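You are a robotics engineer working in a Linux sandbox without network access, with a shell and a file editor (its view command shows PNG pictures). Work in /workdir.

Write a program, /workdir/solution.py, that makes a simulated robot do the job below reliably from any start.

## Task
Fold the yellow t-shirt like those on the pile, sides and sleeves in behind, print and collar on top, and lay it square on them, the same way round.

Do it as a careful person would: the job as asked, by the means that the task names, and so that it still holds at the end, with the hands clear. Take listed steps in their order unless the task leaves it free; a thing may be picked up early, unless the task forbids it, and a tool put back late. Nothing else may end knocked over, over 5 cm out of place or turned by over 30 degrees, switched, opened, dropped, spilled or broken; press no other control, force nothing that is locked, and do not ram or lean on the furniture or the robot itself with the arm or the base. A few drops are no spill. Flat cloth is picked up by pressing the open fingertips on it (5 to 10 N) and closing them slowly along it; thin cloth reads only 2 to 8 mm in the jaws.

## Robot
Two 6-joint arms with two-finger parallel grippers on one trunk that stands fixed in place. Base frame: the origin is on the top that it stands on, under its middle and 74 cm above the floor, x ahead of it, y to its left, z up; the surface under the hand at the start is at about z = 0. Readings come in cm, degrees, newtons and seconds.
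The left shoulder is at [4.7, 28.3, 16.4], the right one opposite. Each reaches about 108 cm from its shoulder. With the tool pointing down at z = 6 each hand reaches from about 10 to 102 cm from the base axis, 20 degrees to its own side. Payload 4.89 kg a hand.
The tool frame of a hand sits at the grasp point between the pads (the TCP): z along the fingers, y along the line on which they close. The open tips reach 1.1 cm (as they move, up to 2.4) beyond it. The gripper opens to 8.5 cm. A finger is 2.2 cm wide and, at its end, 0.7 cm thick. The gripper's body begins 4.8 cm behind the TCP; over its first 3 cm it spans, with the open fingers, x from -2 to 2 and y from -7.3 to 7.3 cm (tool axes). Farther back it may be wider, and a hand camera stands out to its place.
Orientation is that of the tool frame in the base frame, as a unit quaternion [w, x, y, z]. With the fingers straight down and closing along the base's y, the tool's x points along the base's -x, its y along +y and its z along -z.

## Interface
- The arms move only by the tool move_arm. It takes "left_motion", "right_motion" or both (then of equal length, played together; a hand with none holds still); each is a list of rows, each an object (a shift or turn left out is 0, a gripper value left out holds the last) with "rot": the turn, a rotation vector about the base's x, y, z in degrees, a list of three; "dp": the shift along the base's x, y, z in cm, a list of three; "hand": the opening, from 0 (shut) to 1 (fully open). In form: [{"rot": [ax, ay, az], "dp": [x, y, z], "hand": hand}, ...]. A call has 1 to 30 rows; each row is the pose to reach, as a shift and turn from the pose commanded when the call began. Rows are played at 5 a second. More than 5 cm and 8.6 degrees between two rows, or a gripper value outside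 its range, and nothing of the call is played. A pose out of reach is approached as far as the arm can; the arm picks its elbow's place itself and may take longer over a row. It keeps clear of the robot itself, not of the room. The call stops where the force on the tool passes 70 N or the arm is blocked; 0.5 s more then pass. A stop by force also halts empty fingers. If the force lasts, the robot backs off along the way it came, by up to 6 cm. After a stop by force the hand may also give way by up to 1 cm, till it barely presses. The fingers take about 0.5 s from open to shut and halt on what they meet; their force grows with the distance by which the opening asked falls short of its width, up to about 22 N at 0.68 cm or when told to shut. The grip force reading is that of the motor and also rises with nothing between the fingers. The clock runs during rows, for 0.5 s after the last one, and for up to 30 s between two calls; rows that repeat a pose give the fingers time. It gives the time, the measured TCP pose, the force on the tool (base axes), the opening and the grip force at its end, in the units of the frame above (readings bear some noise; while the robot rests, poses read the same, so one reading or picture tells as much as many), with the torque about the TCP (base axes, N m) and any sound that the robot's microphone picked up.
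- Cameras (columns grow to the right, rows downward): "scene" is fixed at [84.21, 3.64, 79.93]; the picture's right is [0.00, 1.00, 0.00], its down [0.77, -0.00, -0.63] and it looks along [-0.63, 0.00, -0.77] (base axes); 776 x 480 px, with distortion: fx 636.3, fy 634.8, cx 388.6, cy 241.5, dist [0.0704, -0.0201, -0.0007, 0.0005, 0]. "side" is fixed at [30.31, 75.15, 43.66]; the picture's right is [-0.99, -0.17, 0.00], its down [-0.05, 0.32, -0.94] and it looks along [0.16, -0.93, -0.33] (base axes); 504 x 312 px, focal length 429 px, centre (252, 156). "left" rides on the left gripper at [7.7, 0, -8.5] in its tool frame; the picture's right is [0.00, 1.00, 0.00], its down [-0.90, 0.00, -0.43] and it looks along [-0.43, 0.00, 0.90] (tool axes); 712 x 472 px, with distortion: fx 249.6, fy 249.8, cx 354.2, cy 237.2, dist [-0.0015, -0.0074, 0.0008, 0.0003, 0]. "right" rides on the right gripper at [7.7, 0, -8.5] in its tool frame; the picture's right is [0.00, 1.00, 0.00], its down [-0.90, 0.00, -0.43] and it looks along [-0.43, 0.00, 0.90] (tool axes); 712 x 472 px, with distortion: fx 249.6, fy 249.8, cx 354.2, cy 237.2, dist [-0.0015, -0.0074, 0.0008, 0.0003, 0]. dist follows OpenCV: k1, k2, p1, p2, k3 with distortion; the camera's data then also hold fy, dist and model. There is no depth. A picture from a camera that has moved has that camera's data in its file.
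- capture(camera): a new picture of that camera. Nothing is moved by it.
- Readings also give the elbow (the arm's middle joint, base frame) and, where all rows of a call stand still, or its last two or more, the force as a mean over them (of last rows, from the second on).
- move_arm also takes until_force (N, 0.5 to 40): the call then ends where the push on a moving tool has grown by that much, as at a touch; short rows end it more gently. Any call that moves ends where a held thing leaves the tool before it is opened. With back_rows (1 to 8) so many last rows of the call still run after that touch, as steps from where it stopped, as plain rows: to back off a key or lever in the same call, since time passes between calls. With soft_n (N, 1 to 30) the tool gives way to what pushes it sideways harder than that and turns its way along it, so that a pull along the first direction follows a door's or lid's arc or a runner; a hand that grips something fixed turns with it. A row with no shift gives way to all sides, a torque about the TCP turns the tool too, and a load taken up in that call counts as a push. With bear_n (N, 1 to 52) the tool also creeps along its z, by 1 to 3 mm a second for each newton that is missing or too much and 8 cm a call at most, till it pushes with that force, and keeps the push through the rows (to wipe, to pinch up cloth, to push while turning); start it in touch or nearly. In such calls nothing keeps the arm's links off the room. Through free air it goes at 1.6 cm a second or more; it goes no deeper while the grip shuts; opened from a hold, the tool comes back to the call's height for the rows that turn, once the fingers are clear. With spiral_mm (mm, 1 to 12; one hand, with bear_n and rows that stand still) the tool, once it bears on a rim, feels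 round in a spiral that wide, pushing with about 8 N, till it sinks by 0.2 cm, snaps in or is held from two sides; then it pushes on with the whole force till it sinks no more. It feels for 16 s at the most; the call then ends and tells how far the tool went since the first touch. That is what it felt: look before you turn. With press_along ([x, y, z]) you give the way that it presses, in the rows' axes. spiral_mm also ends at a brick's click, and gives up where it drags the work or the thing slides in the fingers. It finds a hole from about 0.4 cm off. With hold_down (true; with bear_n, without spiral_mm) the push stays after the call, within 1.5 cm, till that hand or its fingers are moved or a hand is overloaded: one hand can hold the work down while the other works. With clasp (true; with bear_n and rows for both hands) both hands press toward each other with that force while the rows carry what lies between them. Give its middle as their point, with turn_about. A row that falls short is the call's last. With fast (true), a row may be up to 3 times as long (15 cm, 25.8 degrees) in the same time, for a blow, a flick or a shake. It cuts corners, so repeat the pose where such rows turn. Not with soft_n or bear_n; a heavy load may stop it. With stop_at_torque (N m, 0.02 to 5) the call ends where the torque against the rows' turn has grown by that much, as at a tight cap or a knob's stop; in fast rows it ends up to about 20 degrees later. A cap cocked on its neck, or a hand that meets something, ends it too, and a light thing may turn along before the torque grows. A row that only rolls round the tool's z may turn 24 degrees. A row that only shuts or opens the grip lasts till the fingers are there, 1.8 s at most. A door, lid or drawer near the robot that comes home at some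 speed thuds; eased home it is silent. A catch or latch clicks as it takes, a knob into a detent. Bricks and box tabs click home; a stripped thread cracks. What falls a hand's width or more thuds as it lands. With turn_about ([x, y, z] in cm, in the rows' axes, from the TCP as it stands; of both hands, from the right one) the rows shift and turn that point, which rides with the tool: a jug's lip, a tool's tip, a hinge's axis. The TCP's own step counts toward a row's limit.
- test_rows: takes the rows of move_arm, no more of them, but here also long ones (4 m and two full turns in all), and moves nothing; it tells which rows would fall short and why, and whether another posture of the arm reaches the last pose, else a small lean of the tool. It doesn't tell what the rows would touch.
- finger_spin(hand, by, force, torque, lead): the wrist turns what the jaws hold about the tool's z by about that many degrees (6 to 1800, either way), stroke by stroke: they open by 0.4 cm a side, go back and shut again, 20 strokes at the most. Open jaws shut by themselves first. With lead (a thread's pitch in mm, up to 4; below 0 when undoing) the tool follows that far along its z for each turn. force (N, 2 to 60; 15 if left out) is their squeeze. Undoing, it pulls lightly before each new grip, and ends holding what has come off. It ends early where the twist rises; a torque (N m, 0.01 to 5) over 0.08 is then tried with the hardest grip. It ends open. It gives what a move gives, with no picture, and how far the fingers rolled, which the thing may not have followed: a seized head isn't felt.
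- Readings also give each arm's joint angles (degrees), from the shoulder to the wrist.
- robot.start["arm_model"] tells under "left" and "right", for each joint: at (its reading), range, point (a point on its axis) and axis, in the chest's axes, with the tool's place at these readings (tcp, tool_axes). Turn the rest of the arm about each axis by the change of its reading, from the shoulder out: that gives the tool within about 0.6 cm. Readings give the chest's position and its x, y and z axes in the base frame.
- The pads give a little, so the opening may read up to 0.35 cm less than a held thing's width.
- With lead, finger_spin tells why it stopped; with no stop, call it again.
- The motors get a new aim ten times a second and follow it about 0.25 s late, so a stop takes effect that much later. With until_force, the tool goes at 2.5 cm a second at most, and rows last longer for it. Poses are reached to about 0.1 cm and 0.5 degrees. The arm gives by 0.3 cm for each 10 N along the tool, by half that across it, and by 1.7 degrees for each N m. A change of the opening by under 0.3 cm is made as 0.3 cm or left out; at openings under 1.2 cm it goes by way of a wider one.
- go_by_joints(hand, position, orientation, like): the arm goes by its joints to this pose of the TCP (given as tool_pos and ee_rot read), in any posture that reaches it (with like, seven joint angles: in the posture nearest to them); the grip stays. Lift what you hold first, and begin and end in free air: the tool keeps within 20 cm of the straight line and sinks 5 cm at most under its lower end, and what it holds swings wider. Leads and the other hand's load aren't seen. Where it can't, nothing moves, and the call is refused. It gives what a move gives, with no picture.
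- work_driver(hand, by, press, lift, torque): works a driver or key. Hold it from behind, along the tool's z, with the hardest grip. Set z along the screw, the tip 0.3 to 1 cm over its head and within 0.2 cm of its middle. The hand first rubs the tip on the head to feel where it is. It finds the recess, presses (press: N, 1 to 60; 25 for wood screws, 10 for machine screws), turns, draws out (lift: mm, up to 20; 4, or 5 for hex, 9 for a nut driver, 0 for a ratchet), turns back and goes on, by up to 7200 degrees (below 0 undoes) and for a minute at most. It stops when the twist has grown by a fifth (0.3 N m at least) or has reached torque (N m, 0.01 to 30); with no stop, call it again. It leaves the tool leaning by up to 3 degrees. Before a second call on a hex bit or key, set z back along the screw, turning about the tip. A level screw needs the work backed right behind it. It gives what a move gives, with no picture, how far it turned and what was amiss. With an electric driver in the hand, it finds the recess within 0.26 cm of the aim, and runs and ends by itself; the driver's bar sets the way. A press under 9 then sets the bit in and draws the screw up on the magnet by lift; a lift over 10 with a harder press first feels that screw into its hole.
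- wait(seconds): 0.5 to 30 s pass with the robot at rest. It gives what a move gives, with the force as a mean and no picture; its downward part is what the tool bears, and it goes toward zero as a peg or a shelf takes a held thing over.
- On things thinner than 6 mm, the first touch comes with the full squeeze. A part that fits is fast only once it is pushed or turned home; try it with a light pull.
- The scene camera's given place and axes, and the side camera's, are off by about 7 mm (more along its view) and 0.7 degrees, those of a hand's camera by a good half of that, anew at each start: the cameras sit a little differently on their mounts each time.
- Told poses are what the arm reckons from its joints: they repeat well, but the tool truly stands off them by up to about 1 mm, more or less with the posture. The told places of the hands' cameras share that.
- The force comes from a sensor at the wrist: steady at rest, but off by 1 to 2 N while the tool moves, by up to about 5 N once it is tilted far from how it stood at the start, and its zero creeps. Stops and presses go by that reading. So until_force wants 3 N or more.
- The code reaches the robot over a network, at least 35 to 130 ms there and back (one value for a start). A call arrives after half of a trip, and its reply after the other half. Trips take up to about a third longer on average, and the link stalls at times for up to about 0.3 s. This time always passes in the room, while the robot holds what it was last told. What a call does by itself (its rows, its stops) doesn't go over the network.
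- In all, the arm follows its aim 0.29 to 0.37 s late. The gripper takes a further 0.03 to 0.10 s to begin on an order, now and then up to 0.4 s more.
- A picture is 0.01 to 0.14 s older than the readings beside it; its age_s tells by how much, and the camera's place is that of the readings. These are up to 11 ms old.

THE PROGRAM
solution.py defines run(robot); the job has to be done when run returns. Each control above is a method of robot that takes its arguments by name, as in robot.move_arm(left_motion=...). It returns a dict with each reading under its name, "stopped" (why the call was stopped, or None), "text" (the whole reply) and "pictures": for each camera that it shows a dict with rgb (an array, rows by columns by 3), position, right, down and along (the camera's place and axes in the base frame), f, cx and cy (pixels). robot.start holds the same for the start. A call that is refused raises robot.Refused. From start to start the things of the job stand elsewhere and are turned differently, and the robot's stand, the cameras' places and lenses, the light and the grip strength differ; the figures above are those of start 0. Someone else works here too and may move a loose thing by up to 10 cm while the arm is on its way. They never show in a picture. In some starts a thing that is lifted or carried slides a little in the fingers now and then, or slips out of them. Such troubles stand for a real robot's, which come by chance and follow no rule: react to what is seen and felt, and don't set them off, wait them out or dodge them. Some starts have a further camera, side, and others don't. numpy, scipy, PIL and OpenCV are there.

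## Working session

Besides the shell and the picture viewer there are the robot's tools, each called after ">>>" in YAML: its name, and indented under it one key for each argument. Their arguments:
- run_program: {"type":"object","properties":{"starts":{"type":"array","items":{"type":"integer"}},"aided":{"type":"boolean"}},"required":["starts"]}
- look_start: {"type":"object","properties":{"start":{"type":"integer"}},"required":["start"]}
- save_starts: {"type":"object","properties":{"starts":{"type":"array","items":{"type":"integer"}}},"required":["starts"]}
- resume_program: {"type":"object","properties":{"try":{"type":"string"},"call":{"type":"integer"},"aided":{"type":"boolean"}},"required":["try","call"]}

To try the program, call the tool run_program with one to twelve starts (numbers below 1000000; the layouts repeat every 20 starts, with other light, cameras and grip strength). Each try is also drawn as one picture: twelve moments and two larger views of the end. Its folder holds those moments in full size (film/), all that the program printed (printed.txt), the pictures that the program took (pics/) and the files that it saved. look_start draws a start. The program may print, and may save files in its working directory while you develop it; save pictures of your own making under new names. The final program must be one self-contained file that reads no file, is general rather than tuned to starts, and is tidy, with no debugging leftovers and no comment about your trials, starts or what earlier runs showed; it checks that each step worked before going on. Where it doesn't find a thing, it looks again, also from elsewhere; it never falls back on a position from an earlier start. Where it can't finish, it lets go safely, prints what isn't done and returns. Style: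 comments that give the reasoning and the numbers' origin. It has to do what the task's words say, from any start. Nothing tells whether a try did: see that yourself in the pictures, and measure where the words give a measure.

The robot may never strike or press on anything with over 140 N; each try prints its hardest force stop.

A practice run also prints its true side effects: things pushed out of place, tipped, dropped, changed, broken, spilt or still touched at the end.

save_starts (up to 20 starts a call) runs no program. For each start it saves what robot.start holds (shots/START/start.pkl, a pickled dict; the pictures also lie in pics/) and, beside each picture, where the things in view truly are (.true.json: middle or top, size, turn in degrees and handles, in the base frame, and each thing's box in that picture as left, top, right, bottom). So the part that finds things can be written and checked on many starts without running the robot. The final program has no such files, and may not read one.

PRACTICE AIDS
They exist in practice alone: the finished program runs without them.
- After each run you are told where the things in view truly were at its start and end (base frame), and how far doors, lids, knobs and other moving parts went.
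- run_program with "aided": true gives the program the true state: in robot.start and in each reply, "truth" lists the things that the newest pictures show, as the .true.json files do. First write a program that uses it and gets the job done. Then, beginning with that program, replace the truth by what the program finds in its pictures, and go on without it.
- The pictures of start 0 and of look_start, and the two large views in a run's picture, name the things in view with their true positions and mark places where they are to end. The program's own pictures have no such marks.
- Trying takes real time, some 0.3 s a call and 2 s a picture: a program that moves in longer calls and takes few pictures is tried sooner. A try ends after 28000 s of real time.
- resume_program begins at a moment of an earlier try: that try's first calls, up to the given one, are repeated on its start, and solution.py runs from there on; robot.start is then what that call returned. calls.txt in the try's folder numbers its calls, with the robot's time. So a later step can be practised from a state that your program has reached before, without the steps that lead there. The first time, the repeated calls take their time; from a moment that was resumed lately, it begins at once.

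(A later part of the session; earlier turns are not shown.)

```bash
cd /workdir; cat dev/dv.py; cat dev/fake.py; cat dev/fk.sh; cat dev/r1.py; cat dev/model.py | head -c 600; echo; cat dev/fin.py; cat dev/mont.py; cat dev/lay.py; ls runs | tail -30
```

```text
# ---------------------------------------------------------------- DEV
import builtins, time, traceback, sys
np.set_printoptions(precision=2, suppress=True, linewidth=200, legacy='1.25')
_log = open('log.txt', 'w')
def print(*a): builtins.print(*[round(float(x), 2) if isinstance(x, (float, np.floating)) else x for x in a], file=_log, flush=True)
def _note(s, options):
    l = s.reading
    print(f"[{l['time_s']:.1f}] {sys._getframe(2).f_code.co_name}", *([l['stopped'][:90]] if l.get('stopped') else []), *[f"| {h[0]} {s.now(h)[:4].round(1)} F{np.array(l[h+'_ft_force'])} w{l[h+'_grip_width']}" for h in HANDS])
Arms.note = _note
_pic = Arms.picture
def _picture(s, camera):
    r = s.robot.capture(camera=camera)
    if r.get('truth'): s.truth = r['truth']
    return r['pictures'][camera]
Arms.picture = _picture
def _tell(s, tag, F, *values):
    print('   SEE', tag, F.origin, F.yaw, *values)
    for o in getattr(s.arms, 'truth', []):
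        f = lambda c: np.r_[F.local(c), c[2]].round(1)
        if np.linalg.norm(F.local(o['centre'])) > 15: continue
        if o['name'] == 'yellow t-shirt': print('      true own', *[f(c) for c in o['own_corners']], 'neck', f(o['neck']), 'c', f(o['centre']), 'top', o['top_z'])
        elif 'shirt' in o['name']: print('      true pile', f(o['centre']), wrap(o['yaw'] + 90 - F.yaw))
Job.tell = _tell
def _peek(s):
    if sys._getframe(2).f_code.co_name in ('turn_over', 'lay_on_pile'): s.arms.picture('right')
Job.peek = _peek
def run(robot):
    t0 = time.time()
    try:
        job = Job(robot); globals().get('setup', lambda j: 0)(job); job.do()
        P = job.arms.pile.frame
        job.arms.travel({'right': pose(P(0, 19), 7, P.yaw - 90, -P.v * 30, JAWS), 'left': pose((28, 45), 22, 0)}); job.arms.picture('right')
    except Exception: print(traceback.format_exc()[-900:])
    print('real', time.time() - t0, 'cpu', time.process_time())
import sys,pickle,json,glob,time,traceback
for f in ('core','see','job'): exec(open(f'dev/{f}.py').read())
np.set_printoptions(precision=1,suppress=True,linewidth=200,legacy='1.25')
PILES={4:Frame((-16,-7.4),-20),6:Frame((-10,-20),-60),14:Frame((30,-48),10)}
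try: exec(open('dev/piles.py').read())
except FileNotFoundError: pass
def layout(s):
    th={}
    for f in glob.glob(f'shots/{s}/pics/*.true.json'):
        for o in json.load(open(f))['things']: th[(o['name'],round(o['centre'][2]))]=o
    sh=[o for k,o in th.items() if k[0]=='yellow t-shirt'][0]
    c=np.array(sh['own_corners'])[:,:2]; hem=(c[0]+c[1])/2
    ps=sorted([o for k,o in th.items() if k[0].startswith('folded')],key=lambda o:o['centre'][2])
    return Frame(hem,heading(np.array(sh['neck'][:2])-hem)).moved(MIDDLE), (Frame(ps[-1]['centre'],ps[-1]['yaw']+90) if ps else PILES[s])
class Fake:
    def __init__(s,n): s.start=pickle.load(open(f'shots/{n}/start.pkl','rb')); s.r=dict(s.start,stopped=None); s.rows=0
    def move_arm(s,**k):
        s.r=dict(s.r)
        for h in HANDS:
            m=k.get(h+'_motion')
            if m:
                assert len(m)<=30
                dp=np.array([[0,0,0]]+[r['dp'] for r in m]); R=Rotation.from_rotvec([[0,0,0]]+[r['rot'] for r in m],degrees=True)
                assert np.linalg.norm(np.diff(dp,axis=0),axis=1).max()<5 and np.degrees((R[1:]*R[:-1].inv()).magnitude()).max()<8.6
                w,x,y,z=s.r[h+'_ee_rot']; q=(R[-1]*Rotation.from_quat([x,y,z,w])).as_quat()
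                s.r[h+'_ee_rot']=list(q[[3,0,1,2]]); s.r[h+'_tool_pos']=list(s.r[h+'_tool_pos']+dp[-1]); s.r[h+'_grip_width']=max(0.7,m[-1]['hand']*JAWS); n=len(m)
        s.rows+=n+3; return s.r
    def wait(s,seconds): return s.r
    def capture(s,camera): return s.start
def box(f,l,w,top):
    b=Box.__new__(Box); b.frame,b.length,b.width,b.top=f,l,w,top; b.print_area=20; b.print_at=f(-3,0); b.stray=0; b.fill=1; b.framed=1; return b
class FJ(Job):
    def find_shirt(s): return s.F
    def find_pile(s,shirt): s.look_down(s.P.origin,wrap(2*s.P.yaw)/2); return box(s.P,19.9,18,4.1)
    def see_shirt(s,shirt,folded=(),turn=0): s.look_down(shirt.origin,shirt.yaw+turn,46.); return shirt,None
    def see_box(s,frame,top,others=(),height=36.): s.look_down(frame.origin,wrap(2*frame.yaw)/2,height); return box(frame,39 if height>40 else 19,18,top)
if __name__=='__main__':
  import builtins
  for n in map(int,sys.argv[1:]):
    out=[]
    def print(*a):
        if 'look' not in str(a) or a[-1]<2: out.append(' '.join(str(round(x,1) if isinstance(x,float) else x) for x in a).strip().replace('room to ',''))
    t=time.time(); r=Fake(n); j=FJ(r); j.F,j.P=layout(n)
    try: j.do()
    except Trouble as e: out.append('TROUBLE '+str(e))
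    builtins.print(n,j.F.origin,round(j.F.yaw),'|',' | '.join(out[2:]),'| rows',r.rows,'cpu',round(time.time()-t))
cd /workdir; export OMP_NUM_THREADS=1 OPENBLAS_NUM_THREADS=1; (python3 dev/fake.py 0 1 2 3 4 5 7 8 9 10 > /tmp/a.txt 2>&1 &  python3 dev/fake.py 6 11 12 13 14 15 16 17 18 19 > /tmp/b.txt 2>&1; wait); cat /tmp/a.txt /tmp/b.txt
def state(A, tag):
    A.picture('right'); sh = [o for o in A.truth if o['name'] == 'yellow t-shirt'][0]; print(tag, 'corner', sh['own_corners'][3], 'top', sh['top_z'], 'tip', A.now('right')[:3])
def run(robot):
    job = resumed(robot); A = job.arms; A.asked = {h: 0 for h in HANDS}
    w = {hand: withdrawal(A.now(hand), 2.8, 4.) for hand in HANDS}
    job.go({h: x[:-1] for h, x in w.items()}, step=2.5); state(A, 'clear')
    job.go({'left': w['left'][-1]})
    p = altered(A.now('right'), z=7); job.go({'right': p}); state(A, 'z7')
    job.go({'right': [altered(p, opening=JAWS)] * 3}); state(A, 'opened')
    p = A.now('right')
    for name, d in (('z', [0, 0, 2.5]), ('across', list(2.5 * unit(p[YAW] + 90)) + [0]), ('along', list(2.5 * unit(p[YAW])) + [0])):
        A.reading = robot.move_arm(right_motion=[{'dp': (np.array(d) * k).tolist()} for k in (1, -1, 1, -1, 0, 0)], fast=True); state(A, 'shake ' + name)
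    job.go({'right': altered(p, lean=(0, 0))}); state(A, 'upright')
    job.go({'right': altered(p, lean=(0, 0), yaw=p[YAW] - 60)}); state(A, 'untwisted')
    job.go({'right': altered(A.now('right'), z=20)}); state(A, 'high')
MODEL = {'left': {'at': [5.53, 11.27, 0.0, 85.38, 96.66, 90.0, 5.52], 'range': [[-170.0, 170.0], [-95.0, 112.0], [0.0, 0.0], [2.0, 164.0], [-66.0, 273.0], [-170.0, 170.0], [-175.0, 175.0]], 'point': [[6.0, 42.0, 0.0], [4.67, 28.26, 0.0], [4.67, 28.26, 0.0], [14.2, 40.5, 41.68], [52.96, 36.75, 37.15], [51.73, 24.11, 37.15], [61.69, 23.15, 27.15]], 'axis': [[0.0, 0.0, -1.0], [0.0963, 0.9953, 0.0], [0.0, 0.0, 0.0], [0.0963, 0.9953, 0.0], [-0.0963, -0.9953, 0.0], [0.9953, -0.0963, 0.0003], [-0.0002, 0.0001, 1.0]], 'slides': [False, False, False, False, False, False, False], 'tcp': [61.69, 23.15, 1
import sys,glob,re; sys.path.insert(0,'dev')
from vis import *
# usage: fin.py run [which right picture from the end]: top views in the pile's frame
run=sys.argv[1]; idx=int(sys.argv[2]) if len(sys.argv)>2 else -2; z=float(sys.argv[3]) if len(sys.argv)>3 else 6; ims=[]
for d in sorted(glob.glob(f'runs/{run}_*'),key=lambda s:int(s.split('start')[-1])):
    m=re.findall(r'SEE pile \[\s*(\S+)\s+(\S+?)\s*\] (\S+)',open(d+'/log.txt').read())
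    if not m: continue
    x,y,yaw=map(float,m[-1]); f=sorted(glob.glob(f'{d}/pics/*_right.png'))[idx]
    im=ortho(load(f),[x,y],yaw,(-14,14),(-14,14),z=z,res=11,grid=False); cv2.putText(im,d.split('start')[-1],(5,22),0,0.7,(255,255,255),2); ims.append(im)
while len(ims)%4: ims.append(np.zeros_like(ims[0]))
save('pics/m.png',np.vstack([np.hstack(ims[i:i+4]) for i in range(0,len(ims),4)]))
import sys,cv2,numpy as np,glob,os
# usage: mont.py out cols width files...
out,cols,w=sys.argv[1],int(sys.argv[2]),int(sys.argv[3]); fs=sys.argv[4:]
ims=[]
for f in fs:
    im=cv2.imread(f); h=int(w*im.shape[0]/im.shape[1]); im=cv2.resize(im,(w,h),interpolation=cv2.INTER_AREA if w<im.shape[1] else cv2.INTER_CUBIC)
    cv2.putText(im,'/'.join(f.split('/')[1:2]+f.split('/')[-1:])[:-4],(4,14),0,0.45,(255,255,255),1); ims.append(im)
H=max(i.shape[0] for i in ims); ims=[np.vstack([i,np.zeros((H-i.shape[0],w,3),np.uint8)]) for i in ims]
while len(ims)%cols: ims.append(np.zeros_like(ims[0]))
cv2.imwrite(out,np.vstack([np.hstack(ims[i:i+cols]) for i in range(0,len(ims),cols)]))
import json,glob,numpy as np
for s in range(20):
    th={}
    for f in glob.glob(f'shots/{s}/pics/*.true.json'):
        for o in json.load(open(f))['things']: th[(o['name'],round(o['centre'][2]))]=o
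    sh=[o for k,o in th.items() if k[0]=='yellow t-shirt'][0]
    c=np.array(sh['own_corners'])[:,:2]; hem=(c[0]+c[1])/2; u=np.array(sh['neck'][:2])-hem; yaw=np.degrees(np.arctan2(u[1],u[0]))
    ps=sorted([o for k,o in th.items() if k[0].startswith('folded')],key=lambda o:o['centre'][2])
    if not ps: print(s,'hem',hem,round(yaw),'no pile seen'); continue
    p=ps[-1]; pc=np.array(p['centre'][:2]); py=p['yaw']+90; d=np.array([np.cos(np.radians(py)),np.sin(np.radians(py))])
    print(s,'hem',hem.round(0),round(yaw),'| pile',pc,py,'n',len(ps),'top',p['foot_top_z'][1],'| near edge from R base %.0f'%np.linalg.norm(pc-10*d-[6,-42]),'centre from L base %.0f'%np.linalg.norm(pc-[6,42]), [ (k[0],o['centre'][:2]) for k,o in th.items() if 'shirt' not in k[0]])
017_start220
017_start40
017_start60
017_start80
018_start0
018_start100
018_start120
018_start140
018_start160
018_start180
018_start20
018_start200
018_start220
018_start40
018_start60
018_start80
019_start0
019_start1
019_start10
019_start11
019_start12
019_start13
019_start2
019_start3
019_start5
019_start7
019_start8
019_start9
020_start10
021_start10
```

```bash
cd /workdir; cat runs/019_start0/log.txt; cat runs/019_start0/calls.txt | head -120; ls runs/019_start0 runs/019_start0/pics | head -80
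```

```text
   wall (array([1., 0.]), 82.79999999999953)
   rough [38.95  6.09] 11.11 0.92 0.02
   places [(361, array([ 49.41, -31.97])), (665, array([ 45.8 , -33.16]))]
   room to look 3.0
[3.9] travel | l [28.  36.  22.  -0.1] F[ 0.4 -0.1  0. ] w2.96 | r [ 51.9 -33.1  24.2   0.1] F[-0.4  0.8  0.1] w8.52
   SEE box [ 42.15 -33.28] -29.15 18.05 16.38 0.34 0.95 0.99 14.96 [-2.02  1.65]
      true pile [0.5 0.4 3. ] 1.15
      true pile [ 0.7 -0.5  1. ] -1.85
   SEE pile [ 42.15 -33.28] -29.15
      true pile [0.5 0.4 3. ] 1.15
      true pile [ 0.7 -0.5  1. ] -1.85
   room to look 3.0
[8.5] travel | l [28.  36.  22.  -0.1] F[ 0.1  0.5 -0.5] w2.96 | r [ 40.1   0.1  34.1 -78.8] F[ 0.2  0.1 -0.5] w8.52
   SEE shirt [38.92  6.06] 11.73 0.92 0.0
      true own [-19.7 -15.8   0.2] [-20.1  14.3   0.3] [10.4 22.7  0.3] [ 11.  -23.4   0.3] neck [18.6 -0.3  0.2] c [ 0.6 -0.5  0.2] top 0.8
   room to look 3.0
[19.2] travel | l [27.9 36.  22.  -0.1] F[ 0.   0.3 -0.1] w2.96 | r [ 37.7  12.1  34.2 101.6] F[-0.1 -0.5  0.2] w8.52
   SEE shirt [39.13  5.14] 12.23 0.91 0.0
      true own [-19.9 -14.7   0.2] [-20.   15.5   0.3] [10.6 23.6  0.3] [ 10.7 -22.5   0.3] neck [18.6  0.5  0.2] c [0.6 0.5 0.2] top 0.8
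   camera error [-0.11  0.46]
   room to fold 3.4
   goal [39.02  5.6 ] 11.98
   room to look 3.0
[24.2] travel | l [28.  36.1 22.   0.3] F[ 0.   0.3 -0.1] w2.96 | r [45.1  6.8 34.1 12. ] F[-0.8  0.7  0.1] w8.52
   SEE shirt [38.95  5.57] 12.0 0.97 0.0
      true own [-19.7 -15.2   0.2] [-20.   14.9   0.3] [10.6 23.1  0.3] [ 10.9 -22.9   0.3] neck [18.7  0.1  0.2] c [ 0.7 -0.   0.2] top 0.8
[28.3] travel | l [42.6 28.4  4.9 42.7] F[0.2 0.  0.1] w3.55 | r [18.9 15.8  4.9 11.9] F[ 0.  -0.2  0.1] w3.49
[29.5] pinch | l [42.7 28.4  0.6 43.3] F[-0.4  0.1  0.4] w3.55 | r [18.9 15.7  0.6 12. ] F[0.  0.2 0.1] w3.49
[31.0] pinch | l [42.7 28.5  0.1 43.2] F[-1.3 -0.5  7.9] w3.6 | r [18.9 15.7  0.1 12. ] F[-0.8 -0.5  7.7] w3.55
[33.7] go | l [43.7 27.2  0.2 42.8] F[-1.2  1.9  6.4] w0.48 | r [19.2 14.4  0.2 12.1] F[-0.9  1.9  6.5] w0.32
[37.3] handle | l [ 48.1   6.5   1.3 -19. ] F[ 0.2 -0.1  1.3] w0.44 | r [20.6  7.5  1.2 12. ] F[ 1.2  1.3 -0.9] w0.32
[40.0] go | l [ 46.7   2.6  12.  -19. ] F[0.1 0.  0.6] w2.81 | r [21.5  3.1 11.9 12.2] F[ 0.4  1.2 -1.4] w2.81
   room to look 3.0
[43.0] travel | l [28.  36.  22.   0.1] F[-0.2  0.   0.1] w3.08 | r [45.   6.9 34.1 12. ] F[-0.9  0.1  0.2] w8.48
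   SEE shirt [38.64  5.86] 11.35 0.99 0.0
      true own [-19.7 -15.1   0.2] [-19.5   4.2   1. ] [10.5 -4.   1. ] [ 11.  -22.7   0.2] neck [18.4  0.5  0.2] c [ 0.5 -2.4  0.4] top 2.8
[47.7] travel | l [ 24.2 -11.4   4.9  11.4] F[-0.1 -0.3  0.5] w3.4 | r [ 51.1 -13.7   4.9 -19.7] F[0.1 0.  0.1] w3.64
[48.8] pinch | l [ 24.3 -11.4   0.6  11.4] F[ 0.1  0.1 -0.3] w3.4 | r [ 51.  -13.7   0.6 -19.7] F[0.  0.1 0.1] w3.64
[50.4] pinch | l [ 24.3 -11.4   0.1  11.3] F[-1.6  1.   7.3] w3.49 | r [ 51.2 -13.5   0.  -19.7] F[-1.2  0.3  8.1] w3.72
[53.1] go | l [ 24.  -10.    0.2  11.3] F[ 0.5 -1.7  6.8] w0.44 | r [ 51.6 -12.3   0.3 -19.7] F[-0.5 -2.3  7.7] w0.36
[56.7] handle | l [22.5 -3.1  1.3 11.6] F[-1.   0.9 -1.4] w0.41 | r [47.4  8.7  1.2 42.2] F[-0.9 -1.5  0.7] w0.36
[59.5] go | l [21.6  1.3 12.  11.6] F[-0.8  0.7 -1.3] w2.81 | r [44.6 11.8 12.  42.4] F[-0.5 -0.4  0.2] w2.81
   room to look 3.0
[62.4] travel | l [28.  36.  22.1 -0.1] F[-0.5  0.3  0. ] w3.13 | r [44.6  7.1 34.1 11.2] F[-0.7  0.8 -0.2] w8.52
   SEE box [37.61  5.74] 12.04 38.01 17.83 0.72 0.99 0.92 0.0 [0. 0.]
      true own [-18.5  -4.3   1.7] [-18.5   4.3   1. ] [11.  -3.9  0.6] [11.9  3.1  1.2] neck [18.9  0.5  0.2] c [ 1.2 -0.1  0.7] top 2.7
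[67.6] travel | l [ 18.7   8.3   4.9 -78.1] F[ 0.  -0.1 -0.1] w3.72 | r [ 21.5  -4.4   4.9 102.1] F[-0.4 -0.2 -0.2] w3.81
[68.7] pinch | l [ 18.8   8.5   0.6 -78. ] F[-0.2  0.2  0.8] w3.72 | r [ 21.5  -4.4   0.6 102.1] F[-0.4 -0.3  0.4] w3.81
[70.2] pinch | l [ 18.8   8.3   0.2 -77.9] F[-0.6  2.   7.8] w3.76 | r [ 21.5  -4.3   0.2 102. ] F[-0.2 -0.5  6.7] w3.88
[73.0] go | l [ 20.3   8.6   0.4 -77.9] F[-2.7 -0.8  8.2] w0.56 | r [ 23.   -3.9   0.4 101.9] F[-2.7  0.2  7.8] w0.41
[78.1] handle | l [ 49.5  15.    2.  -78.2] F[-0.9 -0.6  0.7] w0.48 | r [ 52.2   2.1   2.  101.9] F[-1.8  1.9  1.9] w0.36
[80.6] go | l [ 53.3  15.9  12.  -78. ] F[-0.6  0.   0.3] w2.75 | r [ 56.1   2.9  12.  102.1] F[-1.3  1.3 -0.1] w2.75
   room to look 3.0
[84.4] travel | l [28.  36.  21.9 -0.1] F[ 0.4 -0.1 -0.3] w3.08 | r [53.   9.  24.1 12.1] F[-0.8  0.2 -0.2] w8.52
   SEE box [46.52  7.32] 13.36 19.49 18.03 0.53 0.97 0.94 0.0 [0. 0.]
      true own [ 7.8 -3.8  0.7] [6.9 4.9 1.1] [ 1.6 -3.7  0.5] [2.8 3.1 0.9] neck [9.5 0.4 0.2] c [-1.   0.2  1.2] top 3.5
   room to lay the shirt on the pile 6.3
   grip {'left': (40, 0, 0), 'right': (40, 0, 0)}
   room to turn the shirt over 2.0
   goal [48.  6.] -30.0
   room to spin the shirt 2.0
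[88.0] travel | l [28.  35.9 22.  -0.1] F[ 0.1  0.2 -0.2] w3.08 | r [ 46.5   7.3   4.5 -17.8] F[-0.2  0.1  0.4] w8.48
[89.4] slide | l [28.  35.9 22.  -0.1] F[ 0.3 -0.1 -0.4] w3.08 | r [ 46.5   7.2   0.2 -17.8] F[-0.4 -0.2  0.3] w8.52
[91.3] slide | l [28.  35.9 22.  -0.1] F[0.1 0.2 0.1] w3.08 | r [ 46.6   7.4  -0.5 -17.8] F[-1.5 -0.6  6.8] w8.57
[94.5] go | l [28.  35.9 22.  -0.1] F[ 0.2  0.  -0.3] w3.08 | r [47.3  6.7 -0.5 50.7] F[-0.9  0.9  8. ] w8.57
[97.6] go | l [28.  35.9 22.  -0.1] F[ 0.   0.  -0.2] w3.08 | r [ 48.1   5.9  -0.6 118.7] F[-0.9  0.5  8.4] w8.6
[99.1] go | l [28.  35.9 22.  -0.1] F[ 0.1  0.  -0.3] w3.08 | r [ 48.    5.9  11.7 118.9] F[-0.3 -0.3 -0.6] w8.52
   room to look 3.0
[104.3] travel | l [28.  36.  22.   0.3] F[-0.2  0.  -0.3] w3.08 | r [ 53.3   3.   24.1 -29.9] F[-0.5  0.7  0.2] w8.52
   SEE box [48.01  5.95] 147.41 19.44 17.96 0.5 0.97 0.96 0.0 [0. 0.]
      true own [ 7.9 -3.8  0.6] [7.  4.8 0.8] [ 1.9 -3.6  0.5] [2.7 3.  0.9] neck [9.6 0.4 0.2] c [-0.9  0.1  1.1] top 3.4
   flip room 2.4
[110.9] travel | l [  45.4   15.9    6.1 -122.7] F[-0.7  0.8 -0.8] w7.36 | r [38.   4.1  6.1 57.4] F[ 0.4 -1.2 -0.1] w7.33
[112.1] pinch | l [  45.5   15.8    1.8 -122.7] F[-0.6  0.9 -1.1] w7.36 | r [37.9  4.1  1.8 57.4] F[ 0.2 -1.4 -0.2] w7.33
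[113.6] pinch | l [  45.4   16.     0.7 -122.8] F[-2.3  3.   4.1] w7.48 | r [37.9  4.2  0.8 57.5] F[-2.5 -0.5  4.8] w7.45
[116.3] go | l [  47.9   14.4    0.6 -122.3] F[-3.5  1.5  9.1] w0.8 | r [40.2  2.6  0.7 57.3] F[-2.2 -0.1  9.7] w0.88
[119.1] handle | l [  55.6    9.3   18.4 -122.4] F[-0.3 -0.2 -0.3] w0.68 | r [48.2 -2.6 18.3 57.6] F[-0.1  0.3 -0.4] w0.77
[121.4] handle | l [  42.    18.1   18.7 -122.9] F[ 0.1 -0.5 -0.5] w0.68 | r [34.4  6.4 18.7 57.1] F[ 0.2  0.2 -0.2] w0.77
[125.8] handle | l [  56.8    8.6    1.4 -122.3] F[-0.3 -1.6  6.5] w0.68 | r [49.4 -3.2  1.4 57.6] F[-0.5  2.   3.7] w0.77
[128.6] go | l [  60.9    6.1   11.8 -122.4] F[-0.2 -0.1  0.9] w3.04 | r [53.4 -5.9 11.9 57.4] F[-0.7  1.7 -0.1] w3.04
   room to look 3.0
[133.1] travel | l [28.  36.  22.  -0.2] F[-0.3 -0.1 -0.1] w3.04 | r [ 47.5 -36.2  24.2 -29. ] F[-0.7  0.6  0.2] w8.52
   SEE box [ 42.41 -33.3 ] -29.47 18.02 16.4 0.33 0.95 0.98 15.76 [-1.93  1.56]
      true pile [0.3 0.3 3. ] 1.47
      true pile [ 0.4 -0.6  1. ] -1.53
   room to look 3.0
[137.2] travel | l [28.  36.  22.   0.2] F[ 0.   0.3 -0.1] w3.04 | r [ 53.1   2.7  24.1 -32.6] F[-0.5 -0.1  0.3] w8.52
   SEE box [48.7   5.89] 324.61 17.9 17.69 0.26 0.98 0.87 13.0 [-2.21  1.31]
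      true own [8.6 4.1 1.7] [ 7.3 -5.   1.3] [1.3 4.1 1.4] [ 1.6 -3.6  1. ] neck [ 8.7 -0.5  0.7] c [-0.4 -0.1  1.1] top 3.3
   room to carry the shirt 6.8
[141.5] travel | l [ 53.7  10.9   6.7 -35.7] F[-0.6 -0.1 -0.7] w5.88 | r [ 45.7  -0.5   6.8 -35.7] F[ 1.5 -0.1 -1.2] w5.85
[142.6] pinch | l [ 53.7  10.9   2.4 -35.2] F[-0.3  0.  -0.5] w5.88 | r [ 45.6  -0.5   2.4 -35.7] F[ 1.7 -0.4 -1. ] w5.85
[144.2] pinch | l [ 53.9  11.    1.3 -35.6] F[0.  1.7 3.3] w6.0 | r [ 45.5  -0.6   1.2 -35. ] F[ 0.8 -2.2  2.3] w5.97
[146.9] go | l [ 52.6   9.3   0.6 -35.3] F[0.7 2.8 7.7] w0.8 | r [ 46.8   1.    0.6 -35.6] F[-1.1 -3.4  6.8] w0.83
[148.6] handle | l [ 52.5   9.3  10.8 -35.3] F[-1.2 -0.1 -1.4] w0.77 | r [ 46.8   1.1  10.8 -35.3] F[ 2.1 -0.4 -2.6] w0.77
[152.8] handle | l [ 46.  -29.6  11.2 -29.6] F[-1.2 -0.2 -1.7] w0.77 | r [ 40.9 -38.2  11.1 -29.5] F[ 2.2  0.5 -2. ] w0.77
[154.2] handle | l [ 46.4 -28.7   5.3 -29.6] F[-1.9 -1.  -0.5] w0.77 | r [ 40.6 -39.1   5.4 -29.3] F[ 3.   0.9 -0.8] w0.77
[156.8] go | l [ 48.6 -24.8  13.  -29.4] F[-1.  -0.2 -1. ] w2.84 | r [ 38.3 -43.   13.1 -29.1] F[ 1.4  0.  -1.3] w2.84
   room to look 3.0
[161.0] travel | l [28.  36.  21.9 -0.1] F[-0.2  0.4 -0.2] w2.84 | r [ 47.8 -36.3  24.1 -29.7] F[-0.9  0.   0.2] w8.52
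   SEE box [ 42.6  -33.59] -27.82 17.08 17.56 0.26 0.98 0.96 13.24 [-2.34  1.61]
      true own [8.8 5.3 5.2] [ 8.3 -5.5  5.6] [1.4 4.1 5.7] [ 1.8 -2.6  4.8] neck [ 8.5 -0.4  4.8] c [-0.5  0.2  5.5] top 8.1
      true pile [0.  0.4 3. ] -0.18
      true pile [ 0.1 -0.4  1. ] -3.18
[166.1] travel | l [28.  45.  22.  -0.1] F[-0.2  0.  -0.2] w0.0 | r [  51.7  -16.8    7.  -119.4] F[-1.6  0.5  0.6] w8.52
real 897.54 cpu 3.84
1 0.2 s capture
2 0.2 s capture
3 0.3 s capture
4 0.7 s capture
5 0.8 s capture
6 0.8 s capture
7 3.9 s move_arm
8 5.0 s wait
9 5.0 s capture
10 8.5 s move_arm
11 9.5 s wait
12 9.6 s capture
13 10.7 s wait
14 10.8 s capture
15 11.8 s wait
16 11.9 s capture
17 12.9 s wait
18 13.0 s capture
19 19.2 s move_arm
20 20.2 s wait
21 20.3 s capture
22 24.2 s move_arm
23 25.2 s wait
24 25.3 s capture
25 28.3 s move_arm
26 29.5 s move_arm
27 31.0 s move_arm
28 33.7 s move_arm
29 37.3 s move_arm
30 40.0 s move_arm
31 43.0 s move_arm
32 44.0 s wait
33 44.1 s capture
34 47.7 s move_arm
35 48.8 s move_arm
36 50.4 s move_arm
37 53.1 s move_arm
38 56.7 s move_arm
39 59.5 s move_arm
40 62.4 s move_arm
41 63.5 s wait
42 63.5 s capture
43 67.6 s move_arm
44 68.7 s move_arm
45 70.2 s move_arm
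46 73.0 s move_arm
47 78.1 s move_arm
48 80.6 s move_arm
49 84.4 s move_arm
50 85.5 s wait
51 85.5 s capture
52 88.0 s move_arm
53 89.4 s move_arm
54 91.3 s move_arm
55 94.5 s move_arm
56 97.6 s move_arm
57 99.1 s move_arm
58 104.3 s move_arm
59 105.4 s wait
60 105.4 s capture
61 110.9 s move_arm
62 112.1 s move_arm
63 113.6 s move_arm
64 116.3 s move_arm
65 119.1 s move_arm
66 119.1 s capture
67 121.4 s move_arm
68 121.4 s capture
69 125.8 s move_arm
70 125.8 s capture
71 128.6 s move_arm
72 133.1 s move_arm
73 134.2 s wait
74 134.2 s capture
75 137.2 s move_arm
76 138.2 s wait
77 138.3 s capture
78 141.5 s move_arm
79 142.6 s move_arm
80 144.2 s move_arm
81 146.9 s move_arm
82 148.6 s move_arm
83 148.7 s capture
84 152.8 s move_arm
85 152.9 s capture
86 154.2 s move_arm
87 154.3 s capture
88 156.8 s move_arm
89 161.0 s move_arm
90 162.0 s wait
91 162.1 s capture
92 166.1 s move_arm
93 166.1 s capture
runs/019_start0:
calls.txt
film
film.png
log.txt
pics
printed.txt
solution.py

runs/019_start0/pics:
000_left.json
000_left.png
000_right.json
000_right.png
000_scene.json
000_scene.png
000_side.json
000_side.png
001_scene.json
001_scene.png
002_left.json
002_left.png
003_right.json
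003_right.png
004_scene.json
004_scene.png
005_left.json
005_left.png
006_right.json
006_right.png
009_right.json
009_right.png
013_right.json
013_right.png
015_right.json
015_right.png
017_right.json
017_right.png
019_right.json
019_right.png
023_right.json
023_right.png
027_right.json
027_right.png
039_right.json
039_right.png
051_right.json
051_right.png
064_right.json
064_right.png
076_right.json
076_right.png
084_right.json
084_right.png
086_right.json
086_right.png
089_right.json
089_right.png
094_right.json
094_right.png
097_right.json
097_right.png
104_right.json
104_right.png
107_right.json
107_right.png
109_right.json
109_right.png
114_right.json
114_right.png
116_right.json
116_right.png
```

View /workdir/runs/019_start0/film.png

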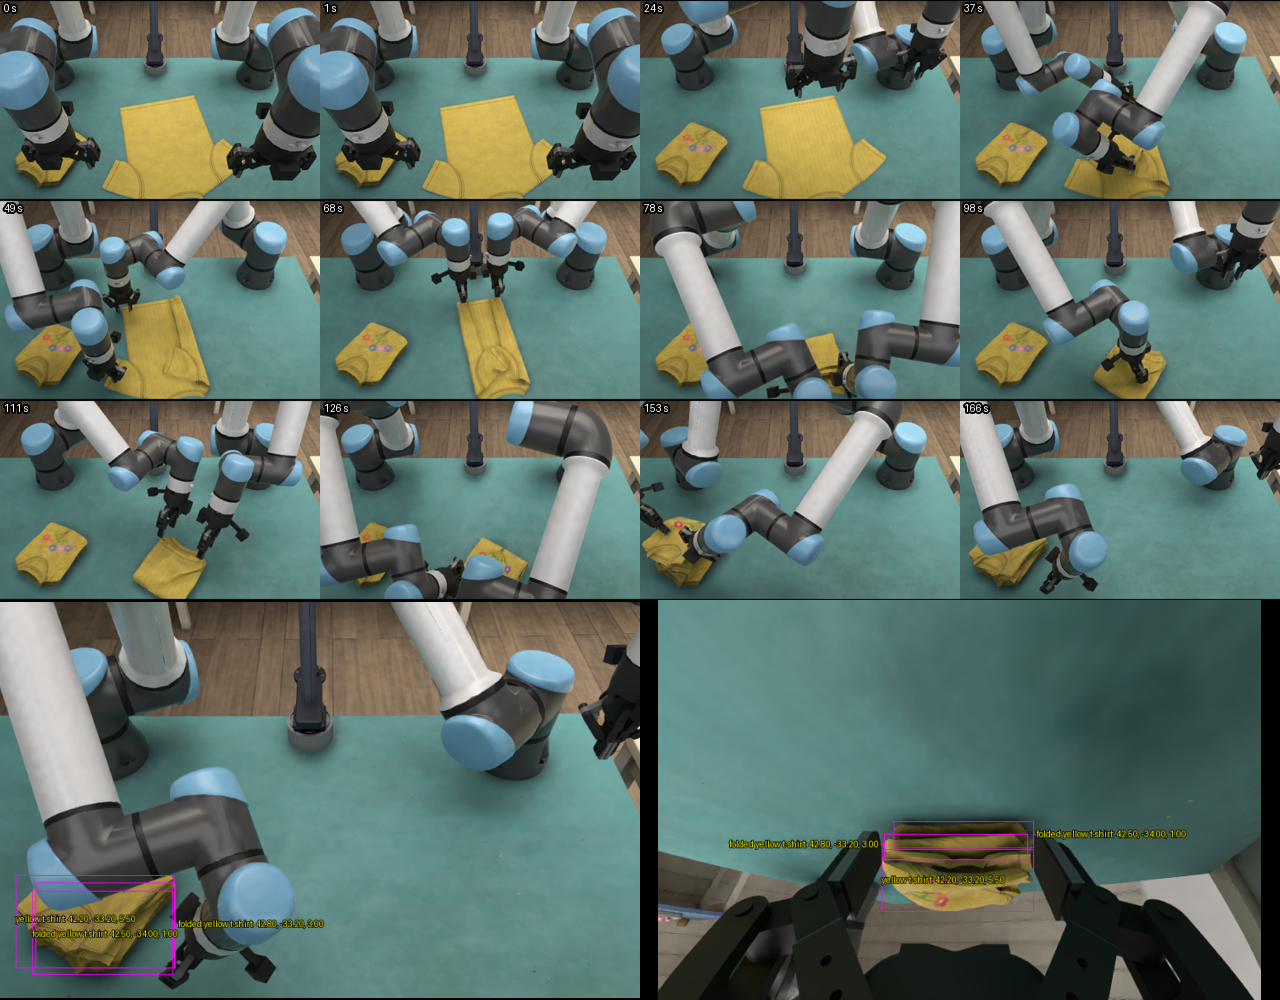

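```bash
cd /workdir; python3 dev/lay.py; python3 dev/mont.py pics/m.png 3 520 shots/4/pics/000_scene.png shots/4/pics/000_left.png shots/4/pics/000_right.png shots/6/pics/000_scene.png shots/6/pics/000_left.png shots/6/pics/000_right.png shots/14/pics/000_scene.png shots/14/pics/000_left.png shots/14/pics/000_right.png; cat runs/019_start0/printed.txt | tail -20
```

```text
0 hem [20.  1.] 12 | pile [ 42.8 -33.2] -28.0 n 2 top 4.1 | near edge from R base 31 centre from L base 84 [('silk primula pot', [74.0, 52.8])]
1 hem [17. 14.] 1 | pile [ 46.  -28.3] -6.0 n 2 top 4.1 | near edge from R base 33 centre from L base 81 [('silk primula pot', [74.0, 62.8])]
2 hem [27. -8.] 9 | pile [ 43.8 -39.1] -17.0 n 2 top 4.1 | near edge from R base 29 centre from L base 89 []
3 hem [13. -7.] 2 | pile [ 33.2 -44.9] 27.0 n 2 top 4.1 | near edge from R base 20 centre from L base 91 [('silk primula pot', [64.0, 47.8])]
4 hem [12.8 23.2] -53 no pile seen
5 hem [24. 12.] -2 | pile [ 28.3 -36.3] 12.0 n 1 top 4.1 | near edge from R base 13 centre from L base 81 []
6 hem [21.15 22.65] -68 no pile seen
7 hem [18. 11.] 1 | pile [ 36.2 -30.7] -4.0 n 2 top 4.1 | near edge from R base 24 centre from L base 79 [('silk primula pot', [74.0, 62.8])]
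8 hem [18. -1.] 8 | pile [ 27.9 -30. ] 36.0 n 2 top 4.1 | near edge from R base 15 centre from L base 75 [('silk primula pot', [74.0, 52.8])]
9 hem [12. -8.] 8 | pile [ 34.7 -49.1] 19.0 n 2 top 4.1 | near edge from R base 22 centre from L base 96 [('silk primula pot', [64.0, 42.8])]
10 hem [23. -3.] 20 | pile [ 51.5 -39.5] -20.0 n 2 top 4.1 | near edge from R base 37 centre from L base 93 [('silk primula pot', [74.0, 52.8])]
11 hem [10.  0.] -8 | pile [ 39.1 -39. ] -9.0 n 2 top 4.1 | near edge from R base 24 centre from L base 88 [('silk primula pot', [69.0, 47.8])]
12 hem [21. 15.] -15 | pile [ 27.3 -23.9] -27.0 n 2 top 4.1 | near edge from R base 26 centre from L base 69 [('silk primula pot', [74.0, 57.8])]
13 hem [12. -1.] -7 | pile [ 34.9 -45. ] 7.0 n 2 top 4.1 | near edge from R base 19 centre from L base 92 []
14 hem [ 10.75 -10.75] 7 no pile seen
15 hem [16. -2.] 1 | pile [ 49.  -37.8] -12.0 n 2 top 4.1 | near edge from R base 34 centre from L base 91 [('silk primula pot', [74.0, 52.8])]
16 hem [15. -6.] -2 | pile [ 35.9 -46.1] 29.0 n 2 top 4.1 | near edge from R base 23 centre from L base 93 [('silk primula pot', [74.0, 47.8])]
17 hem [16.  6.] -12 | pile [ 33.7 -37.9] 24.0 n 2 top 4.1 | near edge from R base 19 centre from L base 85 [('silk primula pot', [74.0, 52.8])]
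18 hem [20.  4.] -23 | pile [ 32.9 -52.3] 16.0 n 2 top 4.1 | near edge from R base 22 centre from L base 98 []
19 hem [23. -0.] -9 | pile [ 51.  -43.9] 29.0 n 2 top 4.1 | near edge from R base 37 centre from L base 97 []
```

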